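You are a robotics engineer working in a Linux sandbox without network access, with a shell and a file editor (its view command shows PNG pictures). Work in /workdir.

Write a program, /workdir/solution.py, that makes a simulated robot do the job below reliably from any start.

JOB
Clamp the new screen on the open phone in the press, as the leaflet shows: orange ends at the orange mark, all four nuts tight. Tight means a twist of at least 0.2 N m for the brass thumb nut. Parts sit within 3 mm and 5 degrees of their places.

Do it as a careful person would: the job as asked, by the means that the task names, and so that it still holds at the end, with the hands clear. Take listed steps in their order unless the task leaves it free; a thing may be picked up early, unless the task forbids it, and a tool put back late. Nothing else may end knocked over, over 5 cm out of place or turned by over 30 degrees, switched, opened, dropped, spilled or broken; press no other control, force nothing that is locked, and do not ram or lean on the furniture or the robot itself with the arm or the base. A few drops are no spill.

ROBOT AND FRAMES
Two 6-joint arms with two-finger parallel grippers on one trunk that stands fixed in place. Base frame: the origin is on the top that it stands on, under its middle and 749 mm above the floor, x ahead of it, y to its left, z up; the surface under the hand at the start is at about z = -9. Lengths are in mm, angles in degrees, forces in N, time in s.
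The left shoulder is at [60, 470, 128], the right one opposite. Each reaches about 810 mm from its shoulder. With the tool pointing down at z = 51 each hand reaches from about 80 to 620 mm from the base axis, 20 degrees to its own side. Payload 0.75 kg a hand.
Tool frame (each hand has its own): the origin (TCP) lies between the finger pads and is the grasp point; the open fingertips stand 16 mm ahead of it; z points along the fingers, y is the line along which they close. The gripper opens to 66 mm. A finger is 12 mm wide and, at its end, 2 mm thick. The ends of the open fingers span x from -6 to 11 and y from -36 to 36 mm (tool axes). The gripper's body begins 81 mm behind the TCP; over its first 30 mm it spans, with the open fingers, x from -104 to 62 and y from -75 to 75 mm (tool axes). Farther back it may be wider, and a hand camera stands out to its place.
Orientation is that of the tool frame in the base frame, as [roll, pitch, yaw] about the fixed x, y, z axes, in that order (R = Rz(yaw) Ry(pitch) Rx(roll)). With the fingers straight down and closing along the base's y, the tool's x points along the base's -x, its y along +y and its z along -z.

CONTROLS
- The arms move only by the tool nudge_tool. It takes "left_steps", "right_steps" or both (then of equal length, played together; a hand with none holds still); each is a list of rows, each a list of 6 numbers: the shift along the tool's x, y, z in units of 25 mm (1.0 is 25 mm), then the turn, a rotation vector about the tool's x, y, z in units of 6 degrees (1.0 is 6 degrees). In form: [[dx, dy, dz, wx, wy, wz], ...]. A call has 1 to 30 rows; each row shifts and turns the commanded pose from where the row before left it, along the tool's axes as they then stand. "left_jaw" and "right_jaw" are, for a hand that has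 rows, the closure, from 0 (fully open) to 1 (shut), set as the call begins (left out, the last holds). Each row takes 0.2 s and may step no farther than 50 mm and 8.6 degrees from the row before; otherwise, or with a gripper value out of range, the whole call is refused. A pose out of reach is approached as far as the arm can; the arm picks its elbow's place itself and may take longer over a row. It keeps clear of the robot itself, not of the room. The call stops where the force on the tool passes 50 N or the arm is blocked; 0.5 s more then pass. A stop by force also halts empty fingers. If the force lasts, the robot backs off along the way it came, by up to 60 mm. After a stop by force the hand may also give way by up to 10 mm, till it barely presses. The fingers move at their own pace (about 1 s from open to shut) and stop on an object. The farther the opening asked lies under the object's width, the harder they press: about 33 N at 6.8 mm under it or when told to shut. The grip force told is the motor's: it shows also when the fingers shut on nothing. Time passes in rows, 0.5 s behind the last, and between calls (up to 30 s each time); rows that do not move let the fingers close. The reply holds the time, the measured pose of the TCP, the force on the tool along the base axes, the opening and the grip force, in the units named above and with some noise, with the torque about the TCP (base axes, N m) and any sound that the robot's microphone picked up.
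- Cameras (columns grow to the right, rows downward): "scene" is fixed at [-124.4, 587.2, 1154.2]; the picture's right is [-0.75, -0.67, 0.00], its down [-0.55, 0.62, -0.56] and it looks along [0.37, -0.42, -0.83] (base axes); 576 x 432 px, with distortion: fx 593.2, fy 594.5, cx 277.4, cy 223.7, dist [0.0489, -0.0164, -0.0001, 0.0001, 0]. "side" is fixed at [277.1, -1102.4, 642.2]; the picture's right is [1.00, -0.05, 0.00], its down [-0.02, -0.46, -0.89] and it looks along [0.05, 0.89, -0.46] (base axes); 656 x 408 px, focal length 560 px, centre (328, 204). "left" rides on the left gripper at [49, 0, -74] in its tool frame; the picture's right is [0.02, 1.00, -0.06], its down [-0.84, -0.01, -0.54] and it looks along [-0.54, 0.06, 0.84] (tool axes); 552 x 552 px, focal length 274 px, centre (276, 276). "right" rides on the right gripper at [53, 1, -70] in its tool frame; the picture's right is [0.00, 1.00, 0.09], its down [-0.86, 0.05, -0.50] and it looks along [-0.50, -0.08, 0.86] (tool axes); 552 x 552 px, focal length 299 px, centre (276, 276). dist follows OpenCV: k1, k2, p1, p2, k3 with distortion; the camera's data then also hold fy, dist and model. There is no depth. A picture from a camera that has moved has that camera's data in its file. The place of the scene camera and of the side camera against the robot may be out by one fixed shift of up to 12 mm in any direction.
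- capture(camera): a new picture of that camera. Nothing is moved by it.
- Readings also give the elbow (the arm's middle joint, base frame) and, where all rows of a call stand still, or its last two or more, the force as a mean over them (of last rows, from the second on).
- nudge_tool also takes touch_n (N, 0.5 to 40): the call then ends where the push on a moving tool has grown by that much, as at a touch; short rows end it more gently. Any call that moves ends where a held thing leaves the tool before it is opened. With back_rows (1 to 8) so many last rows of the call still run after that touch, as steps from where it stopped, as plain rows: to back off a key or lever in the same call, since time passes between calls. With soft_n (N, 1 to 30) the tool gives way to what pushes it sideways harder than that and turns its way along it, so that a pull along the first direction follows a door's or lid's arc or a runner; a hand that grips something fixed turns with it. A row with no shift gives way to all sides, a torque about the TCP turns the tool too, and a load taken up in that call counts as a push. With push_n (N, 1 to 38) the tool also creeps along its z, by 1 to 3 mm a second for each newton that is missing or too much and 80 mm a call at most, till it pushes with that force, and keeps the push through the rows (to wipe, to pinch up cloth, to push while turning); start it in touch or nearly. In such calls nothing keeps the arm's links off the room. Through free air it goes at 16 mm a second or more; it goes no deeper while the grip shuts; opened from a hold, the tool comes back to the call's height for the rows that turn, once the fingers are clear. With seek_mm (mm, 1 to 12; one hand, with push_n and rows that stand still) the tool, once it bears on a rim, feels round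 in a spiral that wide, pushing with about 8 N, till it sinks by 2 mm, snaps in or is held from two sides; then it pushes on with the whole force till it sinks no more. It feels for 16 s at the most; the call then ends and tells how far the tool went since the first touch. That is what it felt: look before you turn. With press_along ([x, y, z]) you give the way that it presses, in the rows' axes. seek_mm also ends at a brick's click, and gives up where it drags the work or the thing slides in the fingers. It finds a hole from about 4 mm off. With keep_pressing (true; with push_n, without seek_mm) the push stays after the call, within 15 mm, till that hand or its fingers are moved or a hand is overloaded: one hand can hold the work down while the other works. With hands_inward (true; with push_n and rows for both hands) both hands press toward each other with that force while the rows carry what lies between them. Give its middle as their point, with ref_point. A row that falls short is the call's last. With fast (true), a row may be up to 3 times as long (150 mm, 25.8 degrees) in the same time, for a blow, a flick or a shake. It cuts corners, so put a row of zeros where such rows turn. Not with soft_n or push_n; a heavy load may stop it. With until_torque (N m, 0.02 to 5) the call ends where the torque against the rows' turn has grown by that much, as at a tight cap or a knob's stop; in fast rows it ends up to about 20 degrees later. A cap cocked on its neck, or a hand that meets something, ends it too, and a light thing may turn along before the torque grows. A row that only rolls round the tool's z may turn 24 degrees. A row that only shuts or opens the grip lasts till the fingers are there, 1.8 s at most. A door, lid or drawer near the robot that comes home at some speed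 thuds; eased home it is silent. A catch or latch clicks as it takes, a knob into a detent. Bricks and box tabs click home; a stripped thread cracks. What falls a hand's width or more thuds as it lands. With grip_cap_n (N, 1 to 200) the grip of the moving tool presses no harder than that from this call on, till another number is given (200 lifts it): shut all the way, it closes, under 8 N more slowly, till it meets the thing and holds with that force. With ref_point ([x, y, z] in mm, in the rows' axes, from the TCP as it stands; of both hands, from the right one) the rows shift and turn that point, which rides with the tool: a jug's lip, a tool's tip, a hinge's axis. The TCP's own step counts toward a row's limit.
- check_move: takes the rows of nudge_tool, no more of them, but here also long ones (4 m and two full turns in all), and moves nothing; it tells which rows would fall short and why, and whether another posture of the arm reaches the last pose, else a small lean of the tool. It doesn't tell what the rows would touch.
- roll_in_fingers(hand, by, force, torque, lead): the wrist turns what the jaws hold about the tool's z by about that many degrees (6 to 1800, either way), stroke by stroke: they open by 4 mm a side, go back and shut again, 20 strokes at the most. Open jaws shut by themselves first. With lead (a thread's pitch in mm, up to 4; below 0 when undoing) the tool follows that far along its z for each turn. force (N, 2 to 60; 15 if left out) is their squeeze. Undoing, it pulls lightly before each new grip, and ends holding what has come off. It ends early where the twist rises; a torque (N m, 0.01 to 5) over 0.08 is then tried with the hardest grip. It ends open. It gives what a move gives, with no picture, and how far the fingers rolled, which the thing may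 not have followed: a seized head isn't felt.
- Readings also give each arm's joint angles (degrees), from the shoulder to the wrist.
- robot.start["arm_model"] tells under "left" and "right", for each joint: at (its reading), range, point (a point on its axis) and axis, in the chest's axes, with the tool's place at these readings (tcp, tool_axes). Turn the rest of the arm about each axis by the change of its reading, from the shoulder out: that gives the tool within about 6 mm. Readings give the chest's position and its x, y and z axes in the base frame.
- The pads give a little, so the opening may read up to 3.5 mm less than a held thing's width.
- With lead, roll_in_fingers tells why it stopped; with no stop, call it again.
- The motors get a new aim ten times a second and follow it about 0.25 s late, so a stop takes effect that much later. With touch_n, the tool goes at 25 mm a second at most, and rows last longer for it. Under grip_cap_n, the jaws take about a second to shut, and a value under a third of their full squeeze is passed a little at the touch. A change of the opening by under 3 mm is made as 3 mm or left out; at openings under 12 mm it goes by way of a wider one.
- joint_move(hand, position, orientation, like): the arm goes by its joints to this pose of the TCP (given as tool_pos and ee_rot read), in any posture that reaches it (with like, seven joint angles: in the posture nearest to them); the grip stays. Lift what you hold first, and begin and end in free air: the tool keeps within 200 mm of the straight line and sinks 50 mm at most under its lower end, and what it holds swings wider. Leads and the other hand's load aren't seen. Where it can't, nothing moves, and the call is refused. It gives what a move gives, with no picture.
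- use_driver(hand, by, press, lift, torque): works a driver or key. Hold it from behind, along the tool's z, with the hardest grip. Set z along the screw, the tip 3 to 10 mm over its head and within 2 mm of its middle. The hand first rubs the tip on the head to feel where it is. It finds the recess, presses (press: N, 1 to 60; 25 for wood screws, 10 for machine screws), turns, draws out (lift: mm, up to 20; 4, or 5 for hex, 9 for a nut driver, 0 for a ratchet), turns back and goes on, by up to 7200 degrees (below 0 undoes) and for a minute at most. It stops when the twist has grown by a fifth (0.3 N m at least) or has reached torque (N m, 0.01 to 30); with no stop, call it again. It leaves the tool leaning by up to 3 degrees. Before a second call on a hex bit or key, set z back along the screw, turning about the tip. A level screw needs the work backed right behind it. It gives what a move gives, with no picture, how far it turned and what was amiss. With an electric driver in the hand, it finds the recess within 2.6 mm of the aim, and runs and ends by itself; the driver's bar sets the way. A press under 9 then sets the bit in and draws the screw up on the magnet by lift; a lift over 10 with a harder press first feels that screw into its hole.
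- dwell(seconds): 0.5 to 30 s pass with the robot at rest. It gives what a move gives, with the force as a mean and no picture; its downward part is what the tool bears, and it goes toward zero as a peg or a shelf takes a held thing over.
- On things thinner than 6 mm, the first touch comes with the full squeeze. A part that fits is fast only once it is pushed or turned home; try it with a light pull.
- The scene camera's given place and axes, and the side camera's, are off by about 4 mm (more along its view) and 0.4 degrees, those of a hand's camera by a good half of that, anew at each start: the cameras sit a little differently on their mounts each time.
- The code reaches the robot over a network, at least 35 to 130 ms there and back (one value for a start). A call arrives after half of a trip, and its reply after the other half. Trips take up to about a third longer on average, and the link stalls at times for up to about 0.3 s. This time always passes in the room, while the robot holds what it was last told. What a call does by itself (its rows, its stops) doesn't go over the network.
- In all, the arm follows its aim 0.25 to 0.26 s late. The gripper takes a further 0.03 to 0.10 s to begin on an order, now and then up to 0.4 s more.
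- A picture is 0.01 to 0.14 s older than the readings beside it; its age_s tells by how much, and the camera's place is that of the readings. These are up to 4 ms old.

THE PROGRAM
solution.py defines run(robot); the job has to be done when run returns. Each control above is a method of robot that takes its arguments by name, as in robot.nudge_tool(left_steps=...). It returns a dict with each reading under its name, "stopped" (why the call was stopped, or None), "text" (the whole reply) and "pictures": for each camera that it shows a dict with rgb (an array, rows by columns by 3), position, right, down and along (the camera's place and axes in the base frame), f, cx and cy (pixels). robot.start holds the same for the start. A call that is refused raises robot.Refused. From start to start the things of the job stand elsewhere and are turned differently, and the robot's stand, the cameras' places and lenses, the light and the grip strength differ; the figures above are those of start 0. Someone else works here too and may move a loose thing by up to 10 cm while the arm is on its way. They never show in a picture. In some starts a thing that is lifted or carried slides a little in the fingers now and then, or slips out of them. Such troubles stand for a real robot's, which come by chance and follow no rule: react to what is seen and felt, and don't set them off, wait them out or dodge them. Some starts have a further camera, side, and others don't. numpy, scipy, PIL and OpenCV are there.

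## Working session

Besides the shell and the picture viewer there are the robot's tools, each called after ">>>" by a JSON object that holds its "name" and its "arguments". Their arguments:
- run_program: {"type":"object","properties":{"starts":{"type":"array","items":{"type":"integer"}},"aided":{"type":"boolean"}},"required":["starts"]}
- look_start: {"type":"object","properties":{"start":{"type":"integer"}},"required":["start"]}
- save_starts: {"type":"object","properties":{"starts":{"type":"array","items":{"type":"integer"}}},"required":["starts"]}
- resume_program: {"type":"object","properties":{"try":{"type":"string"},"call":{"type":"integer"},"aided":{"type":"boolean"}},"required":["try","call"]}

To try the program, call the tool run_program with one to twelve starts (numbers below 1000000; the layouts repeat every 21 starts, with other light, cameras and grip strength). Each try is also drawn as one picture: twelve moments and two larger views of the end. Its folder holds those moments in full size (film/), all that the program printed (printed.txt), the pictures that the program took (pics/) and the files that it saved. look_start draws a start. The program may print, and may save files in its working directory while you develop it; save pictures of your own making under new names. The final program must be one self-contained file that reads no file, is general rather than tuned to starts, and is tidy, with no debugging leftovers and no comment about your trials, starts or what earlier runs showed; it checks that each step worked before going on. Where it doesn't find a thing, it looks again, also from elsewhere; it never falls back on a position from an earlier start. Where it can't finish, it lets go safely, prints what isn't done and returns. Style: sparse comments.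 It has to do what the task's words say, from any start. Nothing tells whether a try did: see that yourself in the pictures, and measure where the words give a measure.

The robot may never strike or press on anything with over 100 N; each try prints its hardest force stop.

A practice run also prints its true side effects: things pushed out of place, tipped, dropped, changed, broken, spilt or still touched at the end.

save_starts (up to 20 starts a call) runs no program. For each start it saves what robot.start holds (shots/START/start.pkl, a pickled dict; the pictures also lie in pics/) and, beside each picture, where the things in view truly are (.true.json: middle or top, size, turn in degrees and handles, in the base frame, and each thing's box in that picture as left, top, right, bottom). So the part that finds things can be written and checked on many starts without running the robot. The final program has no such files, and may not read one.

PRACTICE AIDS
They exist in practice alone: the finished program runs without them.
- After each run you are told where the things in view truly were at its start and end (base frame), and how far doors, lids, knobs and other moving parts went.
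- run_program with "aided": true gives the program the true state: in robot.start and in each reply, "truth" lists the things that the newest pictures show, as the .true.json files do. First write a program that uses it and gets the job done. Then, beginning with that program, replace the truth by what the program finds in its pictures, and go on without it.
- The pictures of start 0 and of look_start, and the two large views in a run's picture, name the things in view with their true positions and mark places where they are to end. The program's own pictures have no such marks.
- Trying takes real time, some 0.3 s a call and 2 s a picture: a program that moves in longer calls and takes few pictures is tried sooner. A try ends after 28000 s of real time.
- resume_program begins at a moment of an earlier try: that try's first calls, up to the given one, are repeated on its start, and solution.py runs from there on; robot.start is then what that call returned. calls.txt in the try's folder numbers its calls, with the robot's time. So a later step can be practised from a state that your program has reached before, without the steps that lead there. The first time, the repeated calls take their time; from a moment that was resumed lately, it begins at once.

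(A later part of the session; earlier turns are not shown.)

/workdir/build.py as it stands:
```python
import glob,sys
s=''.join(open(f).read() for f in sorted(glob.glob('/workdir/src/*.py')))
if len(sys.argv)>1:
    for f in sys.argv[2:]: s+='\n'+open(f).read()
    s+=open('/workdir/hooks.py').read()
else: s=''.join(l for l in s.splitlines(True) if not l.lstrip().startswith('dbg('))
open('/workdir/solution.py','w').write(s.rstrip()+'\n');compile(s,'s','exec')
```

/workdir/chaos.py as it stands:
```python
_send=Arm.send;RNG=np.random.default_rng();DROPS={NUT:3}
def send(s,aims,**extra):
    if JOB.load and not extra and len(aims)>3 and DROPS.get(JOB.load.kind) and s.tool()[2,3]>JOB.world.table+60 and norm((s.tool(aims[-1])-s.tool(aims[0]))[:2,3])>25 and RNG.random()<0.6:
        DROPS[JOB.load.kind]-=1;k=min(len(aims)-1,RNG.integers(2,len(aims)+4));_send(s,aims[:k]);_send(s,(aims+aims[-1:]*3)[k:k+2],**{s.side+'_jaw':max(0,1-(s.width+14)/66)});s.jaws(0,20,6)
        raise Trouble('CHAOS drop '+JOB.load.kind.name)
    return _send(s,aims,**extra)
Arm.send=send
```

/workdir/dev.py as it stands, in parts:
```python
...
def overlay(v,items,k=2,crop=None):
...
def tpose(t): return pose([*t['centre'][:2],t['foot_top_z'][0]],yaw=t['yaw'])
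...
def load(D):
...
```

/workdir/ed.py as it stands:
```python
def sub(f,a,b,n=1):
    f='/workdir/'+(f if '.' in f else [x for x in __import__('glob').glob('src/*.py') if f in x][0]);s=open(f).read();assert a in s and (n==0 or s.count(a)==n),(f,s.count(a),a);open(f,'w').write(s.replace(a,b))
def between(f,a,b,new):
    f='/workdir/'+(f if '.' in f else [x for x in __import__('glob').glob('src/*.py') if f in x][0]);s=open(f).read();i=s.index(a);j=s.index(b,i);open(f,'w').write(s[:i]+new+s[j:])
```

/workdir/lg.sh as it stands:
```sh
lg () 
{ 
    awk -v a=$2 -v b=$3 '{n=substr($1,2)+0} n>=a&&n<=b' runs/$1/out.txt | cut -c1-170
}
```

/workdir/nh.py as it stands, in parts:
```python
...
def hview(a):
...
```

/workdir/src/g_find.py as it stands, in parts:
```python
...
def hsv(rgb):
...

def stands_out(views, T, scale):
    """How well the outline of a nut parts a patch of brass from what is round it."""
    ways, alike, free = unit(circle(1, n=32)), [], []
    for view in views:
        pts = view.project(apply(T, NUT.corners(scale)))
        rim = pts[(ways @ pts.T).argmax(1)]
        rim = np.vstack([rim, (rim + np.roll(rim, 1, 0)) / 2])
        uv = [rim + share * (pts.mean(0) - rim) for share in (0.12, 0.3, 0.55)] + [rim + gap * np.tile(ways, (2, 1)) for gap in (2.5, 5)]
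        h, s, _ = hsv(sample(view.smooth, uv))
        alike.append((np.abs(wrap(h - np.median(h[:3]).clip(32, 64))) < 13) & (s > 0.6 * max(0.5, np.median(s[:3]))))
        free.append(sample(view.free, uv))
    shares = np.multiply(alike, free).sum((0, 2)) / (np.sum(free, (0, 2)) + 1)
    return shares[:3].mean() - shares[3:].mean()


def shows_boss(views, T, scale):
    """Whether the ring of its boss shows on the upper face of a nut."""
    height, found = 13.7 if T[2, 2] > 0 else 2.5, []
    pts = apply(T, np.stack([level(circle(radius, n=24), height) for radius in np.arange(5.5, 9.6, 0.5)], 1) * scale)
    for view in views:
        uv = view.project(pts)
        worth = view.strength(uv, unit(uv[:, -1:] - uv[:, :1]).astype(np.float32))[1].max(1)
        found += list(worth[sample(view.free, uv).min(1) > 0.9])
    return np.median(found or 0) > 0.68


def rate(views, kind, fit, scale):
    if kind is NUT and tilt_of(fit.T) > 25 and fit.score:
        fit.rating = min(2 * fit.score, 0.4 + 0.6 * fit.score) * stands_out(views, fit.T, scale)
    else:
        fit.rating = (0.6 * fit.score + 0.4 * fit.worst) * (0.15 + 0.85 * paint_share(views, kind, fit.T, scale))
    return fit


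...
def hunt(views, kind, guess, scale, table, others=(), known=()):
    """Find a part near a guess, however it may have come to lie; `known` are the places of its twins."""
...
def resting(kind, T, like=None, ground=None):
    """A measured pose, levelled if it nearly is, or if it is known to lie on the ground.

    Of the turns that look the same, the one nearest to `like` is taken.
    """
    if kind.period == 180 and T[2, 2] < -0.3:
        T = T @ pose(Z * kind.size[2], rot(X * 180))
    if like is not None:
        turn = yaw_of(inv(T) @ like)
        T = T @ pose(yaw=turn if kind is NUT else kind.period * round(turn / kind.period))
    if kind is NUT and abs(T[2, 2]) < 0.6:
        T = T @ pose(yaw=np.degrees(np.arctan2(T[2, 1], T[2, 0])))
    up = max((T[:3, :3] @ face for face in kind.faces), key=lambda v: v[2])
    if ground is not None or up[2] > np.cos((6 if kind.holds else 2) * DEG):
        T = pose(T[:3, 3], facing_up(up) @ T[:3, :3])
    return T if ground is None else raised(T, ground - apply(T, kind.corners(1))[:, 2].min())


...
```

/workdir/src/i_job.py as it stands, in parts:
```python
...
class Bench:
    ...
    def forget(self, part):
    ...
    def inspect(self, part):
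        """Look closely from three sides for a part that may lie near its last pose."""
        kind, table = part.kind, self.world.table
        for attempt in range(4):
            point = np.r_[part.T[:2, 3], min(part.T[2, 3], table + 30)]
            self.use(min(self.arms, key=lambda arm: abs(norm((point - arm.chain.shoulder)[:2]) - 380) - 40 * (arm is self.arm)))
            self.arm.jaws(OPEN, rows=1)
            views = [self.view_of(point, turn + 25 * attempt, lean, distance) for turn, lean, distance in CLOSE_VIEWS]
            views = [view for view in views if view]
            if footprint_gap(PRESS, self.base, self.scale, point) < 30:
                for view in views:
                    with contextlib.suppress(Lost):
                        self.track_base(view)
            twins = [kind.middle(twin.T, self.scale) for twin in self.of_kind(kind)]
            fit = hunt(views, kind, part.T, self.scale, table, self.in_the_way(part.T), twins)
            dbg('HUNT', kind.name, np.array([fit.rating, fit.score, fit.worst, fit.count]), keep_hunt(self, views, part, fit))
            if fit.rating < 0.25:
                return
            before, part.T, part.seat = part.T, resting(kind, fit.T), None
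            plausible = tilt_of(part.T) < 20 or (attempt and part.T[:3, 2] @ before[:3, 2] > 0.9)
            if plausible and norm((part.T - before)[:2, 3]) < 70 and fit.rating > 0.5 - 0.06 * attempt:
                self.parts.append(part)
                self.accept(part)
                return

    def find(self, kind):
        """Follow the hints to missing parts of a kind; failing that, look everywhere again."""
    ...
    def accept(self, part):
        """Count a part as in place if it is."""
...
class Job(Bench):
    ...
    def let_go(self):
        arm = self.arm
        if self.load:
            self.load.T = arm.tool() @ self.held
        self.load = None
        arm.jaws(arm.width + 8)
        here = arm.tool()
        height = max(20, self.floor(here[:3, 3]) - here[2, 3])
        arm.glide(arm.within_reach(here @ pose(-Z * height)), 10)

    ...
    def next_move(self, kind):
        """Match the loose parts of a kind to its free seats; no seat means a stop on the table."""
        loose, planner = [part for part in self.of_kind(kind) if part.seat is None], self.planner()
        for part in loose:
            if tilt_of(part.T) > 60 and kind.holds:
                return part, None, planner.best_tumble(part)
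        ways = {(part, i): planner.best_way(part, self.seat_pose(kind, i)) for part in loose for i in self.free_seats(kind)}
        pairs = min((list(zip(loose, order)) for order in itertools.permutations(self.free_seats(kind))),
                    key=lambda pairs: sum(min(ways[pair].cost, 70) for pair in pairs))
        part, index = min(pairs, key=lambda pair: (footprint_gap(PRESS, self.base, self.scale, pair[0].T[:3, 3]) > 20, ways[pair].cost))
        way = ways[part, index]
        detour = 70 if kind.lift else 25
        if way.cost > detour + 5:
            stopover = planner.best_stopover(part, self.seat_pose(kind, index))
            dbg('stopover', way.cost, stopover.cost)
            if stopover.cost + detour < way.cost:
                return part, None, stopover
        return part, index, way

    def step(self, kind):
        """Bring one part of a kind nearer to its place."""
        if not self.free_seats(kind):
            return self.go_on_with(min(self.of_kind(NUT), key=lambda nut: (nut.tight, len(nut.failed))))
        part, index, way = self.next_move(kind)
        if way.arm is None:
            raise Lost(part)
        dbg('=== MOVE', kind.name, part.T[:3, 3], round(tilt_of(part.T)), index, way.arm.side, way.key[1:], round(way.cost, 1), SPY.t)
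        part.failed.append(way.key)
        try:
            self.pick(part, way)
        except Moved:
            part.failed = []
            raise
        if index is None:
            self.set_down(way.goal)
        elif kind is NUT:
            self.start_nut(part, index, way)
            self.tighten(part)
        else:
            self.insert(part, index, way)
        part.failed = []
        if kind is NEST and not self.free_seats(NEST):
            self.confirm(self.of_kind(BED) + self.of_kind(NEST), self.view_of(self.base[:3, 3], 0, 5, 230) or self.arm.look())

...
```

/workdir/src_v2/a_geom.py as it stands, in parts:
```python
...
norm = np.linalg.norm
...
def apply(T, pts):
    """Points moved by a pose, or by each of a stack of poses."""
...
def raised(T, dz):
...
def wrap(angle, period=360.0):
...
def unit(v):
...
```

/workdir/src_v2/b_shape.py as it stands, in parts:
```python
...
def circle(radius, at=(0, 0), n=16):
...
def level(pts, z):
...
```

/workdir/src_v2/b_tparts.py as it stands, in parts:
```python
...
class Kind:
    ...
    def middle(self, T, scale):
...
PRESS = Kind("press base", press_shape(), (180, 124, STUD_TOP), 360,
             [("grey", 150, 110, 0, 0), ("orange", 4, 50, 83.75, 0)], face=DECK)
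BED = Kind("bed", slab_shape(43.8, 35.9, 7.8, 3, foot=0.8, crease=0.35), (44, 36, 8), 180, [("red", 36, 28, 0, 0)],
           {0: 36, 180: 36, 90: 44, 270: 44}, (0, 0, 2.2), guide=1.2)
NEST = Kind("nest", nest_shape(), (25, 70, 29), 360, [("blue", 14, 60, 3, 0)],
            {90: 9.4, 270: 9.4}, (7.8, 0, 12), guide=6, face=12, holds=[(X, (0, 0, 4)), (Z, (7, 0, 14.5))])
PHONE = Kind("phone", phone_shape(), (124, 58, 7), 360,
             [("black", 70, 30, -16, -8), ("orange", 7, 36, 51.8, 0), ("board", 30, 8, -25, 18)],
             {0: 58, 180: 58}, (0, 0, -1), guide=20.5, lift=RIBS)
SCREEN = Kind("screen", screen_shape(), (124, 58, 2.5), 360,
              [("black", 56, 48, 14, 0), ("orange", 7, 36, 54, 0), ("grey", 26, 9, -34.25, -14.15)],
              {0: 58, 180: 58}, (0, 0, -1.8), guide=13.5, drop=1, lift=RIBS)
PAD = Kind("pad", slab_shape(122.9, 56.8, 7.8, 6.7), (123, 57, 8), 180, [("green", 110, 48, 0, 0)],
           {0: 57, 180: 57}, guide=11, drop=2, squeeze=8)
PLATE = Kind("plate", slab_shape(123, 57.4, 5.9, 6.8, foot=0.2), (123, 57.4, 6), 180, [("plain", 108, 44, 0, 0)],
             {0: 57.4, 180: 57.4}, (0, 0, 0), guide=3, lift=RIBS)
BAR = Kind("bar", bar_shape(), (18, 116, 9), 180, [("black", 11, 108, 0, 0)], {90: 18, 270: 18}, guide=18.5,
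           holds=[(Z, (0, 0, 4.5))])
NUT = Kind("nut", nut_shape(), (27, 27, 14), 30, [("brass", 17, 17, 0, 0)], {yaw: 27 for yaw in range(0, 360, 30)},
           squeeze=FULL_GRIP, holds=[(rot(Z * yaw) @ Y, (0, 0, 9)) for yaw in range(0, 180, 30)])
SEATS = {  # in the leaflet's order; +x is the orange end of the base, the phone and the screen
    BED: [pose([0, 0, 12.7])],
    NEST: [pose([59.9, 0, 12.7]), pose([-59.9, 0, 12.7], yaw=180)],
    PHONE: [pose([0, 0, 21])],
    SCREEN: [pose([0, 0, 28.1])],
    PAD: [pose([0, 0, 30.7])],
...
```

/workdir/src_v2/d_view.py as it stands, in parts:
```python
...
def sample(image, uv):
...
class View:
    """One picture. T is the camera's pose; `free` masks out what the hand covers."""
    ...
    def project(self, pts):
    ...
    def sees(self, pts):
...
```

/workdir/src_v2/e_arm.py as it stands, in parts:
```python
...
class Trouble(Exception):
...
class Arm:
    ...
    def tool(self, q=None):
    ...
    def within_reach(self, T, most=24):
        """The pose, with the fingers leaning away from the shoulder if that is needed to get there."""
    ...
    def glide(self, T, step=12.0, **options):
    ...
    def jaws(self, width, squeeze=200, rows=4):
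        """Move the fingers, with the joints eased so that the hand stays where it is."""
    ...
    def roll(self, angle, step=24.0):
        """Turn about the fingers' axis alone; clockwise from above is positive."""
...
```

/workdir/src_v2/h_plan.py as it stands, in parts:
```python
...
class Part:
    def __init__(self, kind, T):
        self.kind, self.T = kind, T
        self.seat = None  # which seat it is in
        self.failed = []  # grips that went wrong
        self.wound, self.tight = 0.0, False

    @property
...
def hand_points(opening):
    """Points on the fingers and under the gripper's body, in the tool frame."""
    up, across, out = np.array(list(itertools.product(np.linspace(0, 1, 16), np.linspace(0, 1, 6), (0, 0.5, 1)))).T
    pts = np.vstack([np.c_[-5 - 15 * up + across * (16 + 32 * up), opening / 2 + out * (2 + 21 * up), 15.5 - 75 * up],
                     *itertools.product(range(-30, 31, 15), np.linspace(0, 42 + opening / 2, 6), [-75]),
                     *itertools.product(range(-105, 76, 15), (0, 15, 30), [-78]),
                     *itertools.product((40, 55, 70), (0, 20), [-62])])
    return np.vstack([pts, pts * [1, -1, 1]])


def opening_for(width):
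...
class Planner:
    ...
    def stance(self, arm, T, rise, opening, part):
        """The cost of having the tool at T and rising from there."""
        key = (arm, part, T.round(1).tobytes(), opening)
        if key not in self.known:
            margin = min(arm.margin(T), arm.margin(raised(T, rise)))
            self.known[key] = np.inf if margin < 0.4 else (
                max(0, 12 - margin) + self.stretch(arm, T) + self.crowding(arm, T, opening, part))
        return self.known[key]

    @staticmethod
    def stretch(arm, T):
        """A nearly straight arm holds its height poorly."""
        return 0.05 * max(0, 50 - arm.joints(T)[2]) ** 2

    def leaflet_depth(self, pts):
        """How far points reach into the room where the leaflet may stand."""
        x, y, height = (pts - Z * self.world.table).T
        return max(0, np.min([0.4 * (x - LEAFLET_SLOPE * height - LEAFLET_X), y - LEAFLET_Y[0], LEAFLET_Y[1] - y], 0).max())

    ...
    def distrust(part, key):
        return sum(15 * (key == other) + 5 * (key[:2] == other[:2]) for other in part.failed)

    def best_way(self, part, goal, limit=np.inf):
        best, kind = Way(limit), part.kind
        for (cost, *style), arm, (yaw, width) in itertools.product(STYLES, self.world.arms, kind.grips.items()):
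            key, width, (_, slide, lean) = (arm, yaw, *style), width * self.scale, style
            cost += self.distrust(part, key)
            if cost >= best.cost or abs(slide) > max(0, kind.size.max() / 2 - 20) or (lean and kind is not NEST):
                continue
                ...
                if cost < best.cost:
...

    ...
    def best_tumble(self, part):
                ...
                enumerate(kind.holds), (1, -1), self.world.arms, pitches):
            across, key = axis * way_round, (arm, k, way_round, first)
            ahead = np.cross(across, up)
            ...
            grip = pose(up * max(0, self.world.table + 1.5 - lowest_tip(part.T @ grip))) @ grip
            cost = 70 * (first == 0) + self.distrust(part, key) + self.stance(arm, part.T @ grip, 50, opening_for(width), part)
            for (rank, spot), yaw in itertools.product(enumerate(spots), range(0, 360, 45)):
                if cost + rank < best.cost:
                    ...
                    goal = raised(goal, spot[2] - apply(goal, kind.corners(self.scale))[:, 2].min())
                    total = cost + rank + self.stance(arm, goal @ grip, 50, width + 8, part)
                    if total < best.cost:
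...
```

```bash
cd /workdir && . ./lg.sh; for r in 025_start10 025_start15 025_start18 030_start152; do grep -B3 "in the .* way" runs/$r/out.txt | grep -v rss | cut -c1-125; done; grep MOVE runs/030_start156/out.txt | tail -9 | cut -c1-110; python3 - <<'E'
import pickle
st,calls=pickle.load(open('runs/030_start156/calls.pkl','rb'))
print([(i,t['centre'][0]) for i,(n,kw,o) in enumerate(calls[:930]) if n=='capture' for t in o.get('truth',[]) if t['name']=='leaflet'][-3:])
for i,(n,kw,o) in enumerate(calls[:930]):
    for s in('left','right'):
        if s+'_tool_pos' in o and o[s+'_wrist_force'][0]<-9 and o[s+'_tool_pos'][2]>100: print(i,s,o[s+'_tool_pos'],o[s+'_ee_rot'],o[s+'_wrist_force'])
E
```

```text
[105] locate bed 0.87 0.83 106 [-0.28  0.27 -0.27 -0.03  0.02 -0.03]
[110] locate bed 0.88 0.84 106 [ 0.17  0.11 -0.1  -0.08 -0.08 -0.12]
[115] locate bed 0.87 0.81 106 [ 0.17 -0.38  0.04 -0.13 -0.17 -0.05]
[122] TROUBLE something is in the left arm's way
[151] locate nest 0.72 0.65 124 [-1.96 -1.01  0.72 -0.07  0.05 -0.54]
[154] locate nest 0.66 0.63 134 [-0.11 -0.32 -0.3  -0.02  0.07 -0.14]
[160] locate nest 0.61 0.58 139 [-0.39 -0.21 -1.14 -0.25  0.24 -0.08]
[167] TROUBLE something is in the left arm's way
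[687] === MOVE nut [278.96 111.71  13.52] 90 None left (0, 1, 45) 33.7 993.1
[692] locate nut 0.57 0.53 60 [ 0.37 -1.    1.49 -4.34 -0.07  0.  ]
[694] TROUBLE something is in the left arm's way
[655] === MOVE nut [278.26 246.03   7.02] 180 None left (3, 1, -38) 0.0 944.1
[660] locate nut 0.68 0.8 78 [-0.25 -0.53 -0.79 -0.33 -0.11  0.  ]
[663] locate nut 0.71 0.81 75 [-0.22 -0.89 -1.49 -0.44 -0.1   0.  ]
[665] TROUBLE something is in the left arm's way
[375] === MOVE bar [215.09 404.55  -0.37] 0 1 left (270, -15, 0, 0) 25.7 519.2
[407] === MOVE nut [400.79 146.4   -0.37] 0 1 left (30, 0, 0, 0) 0.0 560.6
[523] === MOVE nut [298.05 282.22  -0.37] 0 0 left (30, 0, 0, 0) 1.1 755.4
[567] === MOVE nut [338.04 195.81  11.75] 180 None left (0, 1, -38) 0.0 828.3
[597] === MOVE nut [348.09 394.15  13.63] 90 None left (0, 1, 45) 0.0 869.8
[630] === MOVE nut [336.8  248.39  -0.37] 0 0 left (30, 0, 0, 0) 1.1 914.5
[744] === MOVE nut [109.51 118.16  -0.37] 0 2 left (60, 0, 0, 0) 2.5 1097.9
[866] === MOVE nut [355.35 400.01   0.32] 0 None left (0, 0, 0, 0) 3.5 1294.0
[902] === MOVE nut [188.53 -39.1   -0.66] 0 3 right (270, 0, 0, 0) 3.5 1352.6
[(459, 603.0), (922, 609.0), (925, 609.0)]
568 left [410.3, 189.8, 113.0] [-176.2, -38.2, 177.8] [-13.9, 6.8, 4.4]
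569 left [410.4, 189.9, 113.1] [-176.3, -38.2, 177.8] [-11.3, 4.1, 8.5]
```

```bash
cd /workdir && python3 - <<'E'
from dev import *
for D in ('030_start156','030_start150','030_start153','030_start159','030_start158'):
    st,calls=pickle.load(open(f'runs/{D}/calls.pkl','rb'))
    if 'side' in st['pictures']: break
L=[t for n,kw,o in calls if n=='capture' for t in o.get('truth',[]) if t['name']=='leaflet'][0];print(D,L)
v=View(st['pictures']['side']);im=cv2.resize(v.rgb[...,::-1],None,fx=2,fy=2,interpolation=cv2.INTER_CUBIC);c=L['centre'];y=c[1]-L['size'][0]/2
for x in range(450,751,50):
    for z in range(0,301,50):
        p=(v.project(np.array([x,y,z+L['foot_top_z'][0]]))*2).astype(int);cv2.circle(im,tuple(map(int,p)),2,(0,0,255) if (x,z)==(500,0) else (0,255,0),-1)
cv2.imwrite('v/a.png',im[60:620,700:1312])
E
```

```text
030_start156 {'name': 'leaflet', 'centre': [603.0, 33.0, 142.0], 'size': [453.0, 208.0, 286.0], 'yaw': -88.0, 'tilt': 0, 'foot_top_z': [-1.0, 285.0]}
```

View /workdir/v/a.png

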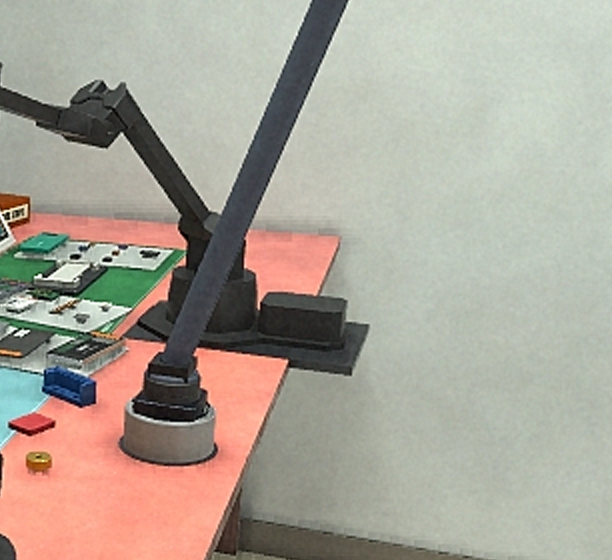

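```bash
cd /workdir && python3 - <<'E'
from dev import *
ims=[]
for D in sorted(glob.glob('runs/030_*')+glob.glob('runs/025_*')):
    st,calls=pickle.load(open(f'{D}/calls.pkl','rb'))
    if 'side' not in st['pictures'] or abs(st['pictures']['side']['along'][1])<0.75: continue
    L=[t for n,kw,o in calls if n=='capture' for t in o.get('truth',[]) if t['name']=='leaflet'][0];print(D,L['centre'],L['size'])
    v=View(st['pictures']['side']);im=cv2.resize(v.rgb[...,::-1],None,fx=2,fy=2,interpolation=cv2.INTER_CUBIC);T=tpose(L);a,b,c=L['size']
    for sx in(-1,1):
        p=(v.project(apply(T,[[sx*a/2,-b/2,0],[sx*a/2,b/2,0],[sx*a/2,b/2,c],[sx*a/2,-b/2,c]]))*2).astype(np.int32);cv2.polylines(im,[p],True,(0,255,0))
    u=(v.project(np.array(L['centre']))*2).astype(int);im=cv2.copyMakeBorder(im,300,300,300,300,0)[u[1]+100:u[1]+500,u[0]+100:u[0]+500];ims.append(im)
    if len(ims)==3: break
cv2.imwrite('v/a.png',np.hstack(ims))
E
```

```text
runs/025_start1 [570.0, 145.0, 129.0] [428.0, 196.0, 270.0]
runs/025_start10 [644.0, -39.0, 138.0] [441.0, 202.0, 278.0]
runs/025_start11 [608.0, -3.0, 137.0] [443.0, 203.0, 280.0]
```

View /workdir/v/a.png

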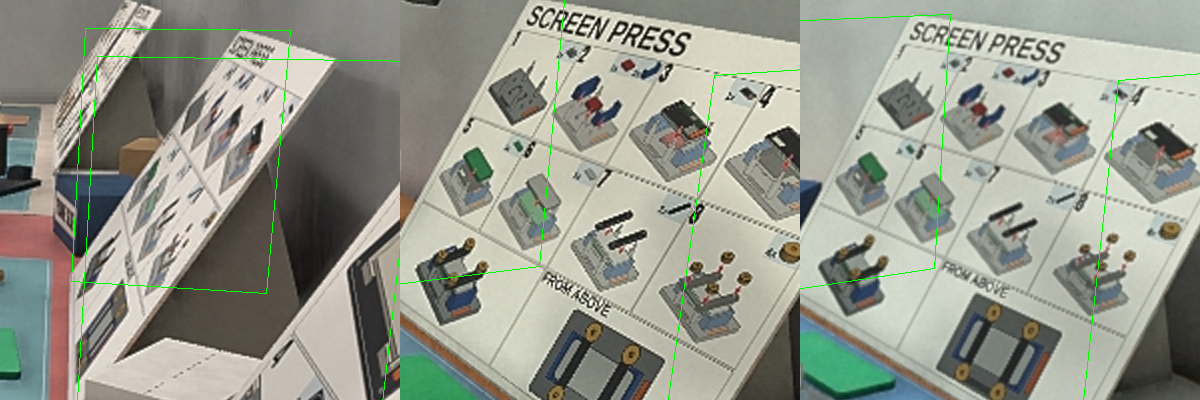

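```bash
cd /workdir && python3 - <<'E'
from ed import *
between('g_find','def stands_out','def shows_boss','''def stands_out(views, T, scale):
    """How well the brass on the upper side of a nut stands out from what is round it; its flanks mirror the table."""
    ways, corners, inside, outside = unit(circle(1, n=32)), apply(T, NUT.corners(scale)), [], []
    skin = [(level(ways * 13.2, z), level(ways, 0)) for z in (6, 8, 10, 12)]
    skin += [(level(ways * radius, z), level(0 * ways, up)) for radius in (8, 10, 12) for z, up in ((4.9, -1), (13.7, 1))]
    pts, normals = apply(T, np.hstack(skin)[0] * scale), np.hstack(skin)[1] @ T[:3, :3].T
    for view in views:
        lit = (normals[:, 2] > 0.45) & ((unit(view.T[:3, 3] - pts) * normals).sum(1) > 0.3) & view.sees(pts)
        if lit.sum() > 8:
            rim = view.project(corners)
            rim = rim[(ways @ rim.T).argmax(1)]
            ring = np.vstack([p + gap * ways for p in (rim, (rim + np.roll(rim, 1, 0)) / 2) for gap in (2.5, 5)])
            h, s, _ = hsv(sample(view.smooth, [np.vstack([ring, view.project(pts[lit])])]))
            hue, rich = np.median(h[0, len(ring):]).clip(34, 68), max(0.45, np.median(s[0, len(ring):]))
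            off, free = np.abs(wrap(h[0] - hue)), sample(view.free, [ring])[0] > 0.9
            inside += list(((off < 14) & (s[0] > 0.55 * rich))[len(ring):])
            outside += list(((off < 8) & (np.abs(s[0] - rich) < 0.18))[:len(ring)][free])
    return sum(inside) / (len(inside) + 10) - np.mean(outside or 1)


''')
sub('g_find','abs(T[2, 2]) < 0.6:','abs(T[2, 2]) < 0.9:')
sub('h_plan','''                     *itertools.product(range(-105, 76, 15), (0, 15, 30), [-78]),
''','''                     *itertools.product(range(-105, 76, 15), (0, 15, 30), [-78]),
                     *itertools.product((-30, 0, 30), (58, 72), [-100]),
''')
sub('h_plan','''        self.wound, self.tight = 0.0, False
''','''        self.wound, self.tight, self.fell = 0.0, False, False
''')
sub('h_plan','''        return sum(15 * (key == other) + 5 * (key[:2] == other[:2]) for other in part.failed)''','''        return sum(15 * (key == other) + 5 * (key[:2] == other[:2]) + 8 * (key[-1] == other[-1]) for other in part.failed)''')
sub('h_plan','''            key, width, (_, slide, lean) = (arm, yaw, *style), width * self.scale, style
            cost''','''            width, (_, slide, lean) = width * self.scale, style
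            key = (arm, yaw, *style, (yaw % 180, slide if yaw < 180 else -slide))
            cost''')
sub('h_plan','''(arm, k, way_round, first)''','''(arm, k, way_round, first * way_round)''')
sub('h_plan','''            cost = 70 * (first == 0) + self.distrust(part, key) + self.stance(arm, part.T @ grip, 50, opening_for(width), part)
''','''            cost = (70 - 25 * min(3, len(part.failed))) * (first == 0) + 80 * abs(part.T[2, :3] @ across) + self.distrust(part, key)
            cost += self.slanted_stance(arm, part.T @ grip, opening_for(width), part)
''')
sub('h_plan','''total = cost + rank + self.stance(arm, goal @ grip, 50, width + 8, part)''','''total = cost + rank + self.slanted_stance(arm, goal @ grip, width + 8, part)''')
sub('h_plan','''    @staticmethod
    def stretch(''','''    def slanted_stance(self, arm, T, opening, part):
        return self.stance(arm, T, 50, opening, part) + self.leaflet_depth(apply(T, [-150 * Z]) + [170, -100, 0])

    @staticmethod
    def stretch(''')
sub('i_job','''        detour = 70 if kind.lift else 25
''','''        detour = max(10, (70 if kind.lift else 25) - 15 * len(part.failed))
''')
sub('i_job','''                self.parts.append(part)
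                self.accept(part)
                return
''','''                self.parts.append(part)
                if kind is NUT or not part.fell:
                    self.accept(part)
                return
''')
sub('i_job','''        part.failed.append(way.key)
        try:''','''        part.failed.append(way.key)
        part.fell = False
        try:''')
sub('i_job','''        if self.load:
            self.forget(part)
''','''        if self.load:
            part.fell = True
            self.forget(part)
''')
E
export OMP_NUM_THREADS=1; python3 nh.py > /tmp/nh.txt; (python3 n5.py '[5,7,8,12,16,17,18,19,21,25,26,30,38,80,82,88,94,95]' > /tmp/a.txt &) ; python3 n5.py '[97,117,146,155,156,158,162,163,164,165,166,170,175,250,251,252,253,254]' > /tmp/b.txt; sleep 5; paste /tmp/a.txt /tmp/b.txt; sed -n '163p;251p' /tmp/nh.txt
```

```text
5 0.72 s0.64 t91/90 e3 ax150 [0.58 0.68 0.57] 5	97 0.23 s0.30 t8/90 e397 ax-11 [0.   0.17 0.  ] 4
7 0.73 s0.65 t91/90 e3 ax150 [0.59 0.72 0.56] 5	117 0.27 s0.41 t90/90 e446 ax99 [0.   0.19 0.  ] 4
8 0.70 s0.64 t90/90 e2 ax152 [0.53 0.69] 3	146 0.75 s0.63 t179/180 e3 ax-0 [0.72 0.65 0.71] 5
12 0.78 s0.68 t179/0 e70 ax-75 [0.75 0.72 0.73] 4	155 0.68 s0.62 t128/127 e3 ax-169 [0.69 0.59 0.59] 5
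16 0.55 s0.33 t73/90 e374 ax-177 [0.53 0.48 0.38] 5	156 0.71 s0.65 t128/127 e2 ax-167 [0.69 0.67 0.61] 4
17 0.49 s0.28 t93/90 e333 ax179 [-0.65  0.41  0.41] 4	158 0.75 s0.65 t180/180 e4 ax-38 [0.67 0.71 0.68] 4
18 0.55 s0.37 t72/90 e404 ax-175 [0.47 0.4 ] 3	162 0.34 s0.44 t88/90 e3 ax-137 [0.11 0.36 0.3 ] 4
19 0.68 s0.61 t91/90 e2 ax-70 [0.58 0.55 0.  ] 4	163 0.30 s0.41 t88/90 e3 ax-133 [0.19 0.43 0.28] 4
21 0.63 s0.51 t89/90 e2 ax-71 [0.41 0.54 0.5 ] 5	164 0.36 s0.48 t90/90 e2 ax-137 [0.05 0.39 0.31] 5
25 0.68 s0.55 t90/90 e4 ax84 [0.58 0.52 0.6 ] 5	165 0.36 s0.43 t90/90 e3 ax28 [0.3  0.37] 3
26 0.58 s0.43 t90/90 e4 ax84 [0.49 0.52] 3	166 0.35 s0.53 t90/90 e5 ax43 [0.21 0.34 0.18] 5
30 0.60 s0.46 t90/90 e4 ax84 [0.51 0.5 ] 3	170 0.35 s0.40 t89/90 e3 ax-137 [0.11 0.39 0.3 ] 5
38 0.61 s0.50 t90/90 e4 ax84 [0.55 0.49] 3	175 0.31 s0.55 t89/90 e5 ax43 [0.13 0.41 0.13] 4
80 0.71 s0.69 t179/179 e116 ax56 [0.74 0.75 0.57] 5	250 0.69 s0.60 t89/90 e10 ax176 [0.55 0.64 0.58] 5
82 0.72 s0.58 t180/180 e5 ax79 [0.71 0.61 0.67] 5	251 0.69 s0.64 t89/90 e10 ax178 [0.52 0.65 0.55] 5
88 0.73 s0.65 t89/90 e3 ax82 [0.62 0.61 0.63] 5	252 0.71 s0.61 t90/90 e10 ax177 [0.55 0.67 0.58] 5
94 0.66 s0.77 t90/90 e4 ax86 [0.65 0.  ] 3	253 0.69 s0.63 t89/90 e10 ax178 [0.6  0.61] 3
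95 0.25 s0.21 t90/90 e443 ax150 [0.   0.23 0.  ] 4	254 0.70 s0.61 t89/90 e10 ax178 [0.54 0.64 0.57] 5
162 030_start152:5 712 0.3 [373. 398.  -7.] 1 ([376.0, 399.0, 5.0], 90, -47.0) 14
250 030_start158:4 620 0.27 [374. 353.   2.] 0 ([366.0, 363.0, 12.0], 90, -91.0) 16
```

```bash
cd /workdir && cat > n7.py <<'E'
from nh import *
H=pickle.load(open('nh.pkl','rb'));K={k.name:k for k in SEATS};rows=[]
for k in eval(sys.argv[1]):
    h=H[k];vs=[hview(a) for a in h['views']];s=h['scale']
    oth=[(PRESS.shape,h['base'])]+[(K[n].shape,T) for n,T,_ in h['parts'] if norm((T-h['guess'])[:2,3])<130]
    f=hunt(vs,NUT,h['guess'],s,h['table'],oth,[NUT.middle(T,s) for n,T,_ in h['parts'] if n=='nut']);p=NUT.middle(f.T,s)
    ims=[overlay(v,[(NUT.shape,f.T,s)],3,(v.project(p),34)).copy() for v in vs];ims+=[ims[0]*0]*(3-len(ims));rows.append(np.hstack(ims))
    top=apply(f.T,Z*9)+13*Z
    print(k,p.round(),[np.array(hsv(sample(v.smooth,[v.project(np.array([top,top*[1,1,0]+[25,25,h['table']]]))])))[:2,0].T.ravel().round(2).tolist() for v in vs][:2])
rows+=[rows[0]*0]*(len(rows)%2)
cv2.imwrite('v/a.png',np.vstack([np.hstack(rows[i:i+2]) for i in range(0,len(rows),2)]))
E
OMP_NUM_THREADS=1 python3 n7.py '[16,17,18,162,165,175]' | sed -E 's/([0-9]\.[0-9]{2})[0-9]+/\1/g'
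```

```text
16 [209. -76.   3.] [[23.26, 0.56, 196.36, 0.23], [23.82, 0.58, 196.60, 0.25]]
17 [206.  14.  17.] [[340.0, 0.07, 0.0, 0.02], [23.59, 0.56, 196.66, 0.25]]
18 [ 216. -146.    8.] [[23.65, 0.56, 196.97, 0.25], [22.44, 0.56, 195.64, 0.27]]
162 [374. 400.   7.] [[57.34, 0.52, 36.86, 0.82], [44.02, 0.67, 37.15, 0.88]]
165 [375. 398.   2.] [[44.47, 0.67, 37.27, 0.87], [43.54, 0.66, 37.40, 0.88]]
175 [371. 398.   7.] [[55.0, 0.46, 37.25, 0.87], [44.13, 0.66, 37.72, 0.88]]
```

View /workdir/v/a.png

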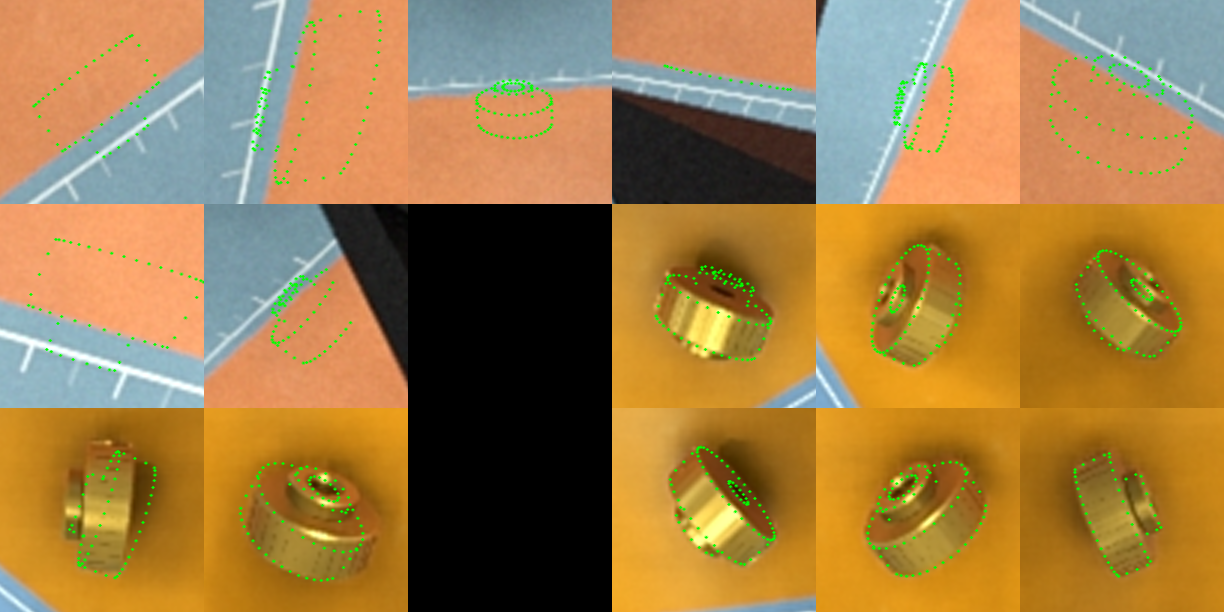

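```bash
cd /workdir && python3 - <<'E'
from ed import *
between('g_find','            h, s, _ = hsv(sample(view.smooth, [np.vstack([ring','def shows_boss','''            ring = ring[sample(view.free, [ring])[0] > 0.9]
            h, s, _ = (values[0] for values in hsv(sample(view.smooth, [np.vstack([ring, view.project(pts[lit])])])))
            hue, around = np.median(h[len(ring):]), h[:len(ring)]
            warm = list(around[(around > hue - 28) & (around < hue + 3)])
            least = (hue + np.median(warm)) / 2 if len(warm) > len(ring) / 3 else hue - 14
            brass = (h > max(28, least)) & (h < min(80, hue + 17)) & (s > 0.55 * max(0.45, np.median(s[len(ring):])))
            inside += list(brass[len(ring):])
            outside += list(brass[:len(ring)])
    return sum(inside) / (len(inside) + 10) - np.mean(outside or 1)


''')
sub('g_find','min(2 * fit.score, 0.4 + 0.6 * fit.score) * stands_out(views, fit.T, scale)','np.interp(fit.score, [0.2, 0.42, 1], [0, 0.65, 1]) * stands_out(views, fit.T, scale)')
sub('g_find',' > 25 and fit.score:',' > 25:')
E
export OMP_NUM_THREADS=1; (python3 n5.py '[5,7,8,12,16,17,18,19,21,25,26,30,38,80,82,88,94,95]' > /tmp/a.txt &) ; python3 n5.py '[97,117,146,155,156,158,162,163,164,165,166,170,175,250,251,252,253,254]' > /tmp/b.txt; sleep 5; paste /tmp/a.txt /tmp/b.txt
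```

```text
5 0.72 s0.63 t91/90 e3 ax150 [0.58 0.68 0.57] 5	97 0.23 s0.30 t8/90 e397 ax-11 [0.   0.17 0.  ] 4
7 0.73 s0.66 t90/90 e3 ax151 [0.59 0.72 0.56] 5	117 0.24 s0.30 t7/90 e441 ax-1 [0.   0.18 0.  ] 4
8 0.70 s0.64 t90/90 e2 ax152 [0.53 0.69] 3	146 0.75 s0.63 t179/180 e3 ax-0 [0.72 0.65 0.71] 5
12 0.78 s0.68 t179/0 e70 ax-75 [0.75 0.72 0.73] 4	155 0.69 s0.61 t128/127 e3 ax-170 [0.69 0.61 0.56] 5
16 0.12 s0.35 t1/90 e226 ax-45 [0.   0.06 0.09] 5	156 0.71 s0.64 t127/127 e2 ax-166 [0.69 0.65 0.63] 4
17 0.13 s0.30 t0/90 e230 ax129 [0.03 0.51 0.  ] 4	158 0.75 s0.65 t180/180 e4 ax-28 [0.67 0.71 0.67] 4
18 0.31 s0.57 t90/90 e243 ax-164 [0.   0.17] 3	162 0.55 s0.53 t90/90 e5 ax43 [0.53 0.43 0.42] 4
19 0.67 s0.60 t91/90 e2 ax-70 [0.58 0.55 0.  ] 4	163 0.57 s0.55 t89/90 e5 ax43 [0.5  0.44 0.45] 4
21 0.63 s0.51 t89/90 e2 ax-71 [0.41 0.54 0.39] 5	164 0.56 s0.57 t90/90 e5 ax43 [0.49 0.39 0.47] 4
25 0.67 s0.55 t90/90 e4 ax84 [0.58 0.52 0.6 ] 4	165 0.49 s0.58 t90/90 e5 ax41 [0.46 0.41] 3
26 0.58 s0.43 t90/90 e4 ax83 [0.34 0.44] 3	166 0.56 s0.53 t90/90 e5 ax43 [0.53 0.41 0.4 ] 5
30 0.60 s0.47 t90/90 e4 ax84 [0.48 0.49] 3	170 0.57 s0.54 t90/90 e5 ax44 [0.54 0.46 0.45] 5
38 0.61 s0.50 t90/90 e4 ax84 [0.54 0.44] 3	175 0.58 s0.55 t89/90 e5 ax43 [0.49 0.5  0.43] 4
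80 0.72 s0.69 t179/179 e116 ax56 [0.74 0.75 0.56] 5	250 0.57 s0.58 t90/90 e10 ax178 [0.46 0.51 0.47] 5
82 0.71 s0.57 t180/180 e5 ax80 [0.7  0.59 0.67] 5	251 0.58 s0.64 t89/90 e10 ax178 [0.45 0.53 0.44] 5
88 0.73 s0.65 t89/90 e3 ax82 [0.62 0.61 0.63] 5	252 0.59 s0.60 t90/90 e10 ax177 [0.48 0.53 0.47] 5
94 0.66 s0.77 t90/90 e4 ax86 [ 0.65 -0.  ] 3	253 0.57 s0.61 t89/90 e10 ax176 [0.5  0.49] 3
95 0.23 s0.28 t0/90 e399 ax-114 [0.   0.21 0.  ] 4	254 0.58 s0.61 t89/90 e10 ax178 [0.49 0.51 0.48] 5
```

```bash
cd /workdir && sed -i 's/DROPS={NUT:3}/DROPS={NUT:2}/' chaos.py && cat > chaos2.py <<'E'
OVER=[[BED,NEST,PHONE,SCREEN,SCREEN,PAD,PLATE,BAR][i] for i in np.random.default_rng().choice(8,2,replace=False)];_line=Job.line_up
def line_up(s,goal,height):
    if s.load.kind in OVER:
        OVER.remove(s.load.kind);_line(s,goal,height+8);s.arm.jaws(s.arm.width+8);s.arm.glide(s.arm.within_reach(raised(s.arm.tool(),30)))
        raise Trouble('CHAOS drop '+s.load.kind.name)
    return _line(s,goal,height)
Job.line_up=line_up
E
python3 build.py dev chaos.py chaos2.py && python3 lint.py | head -4
```

```text
unused local pts in distance
unused local profile in nest_shape
unused local scale in fit_shape
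unused local others in fit_shape
```

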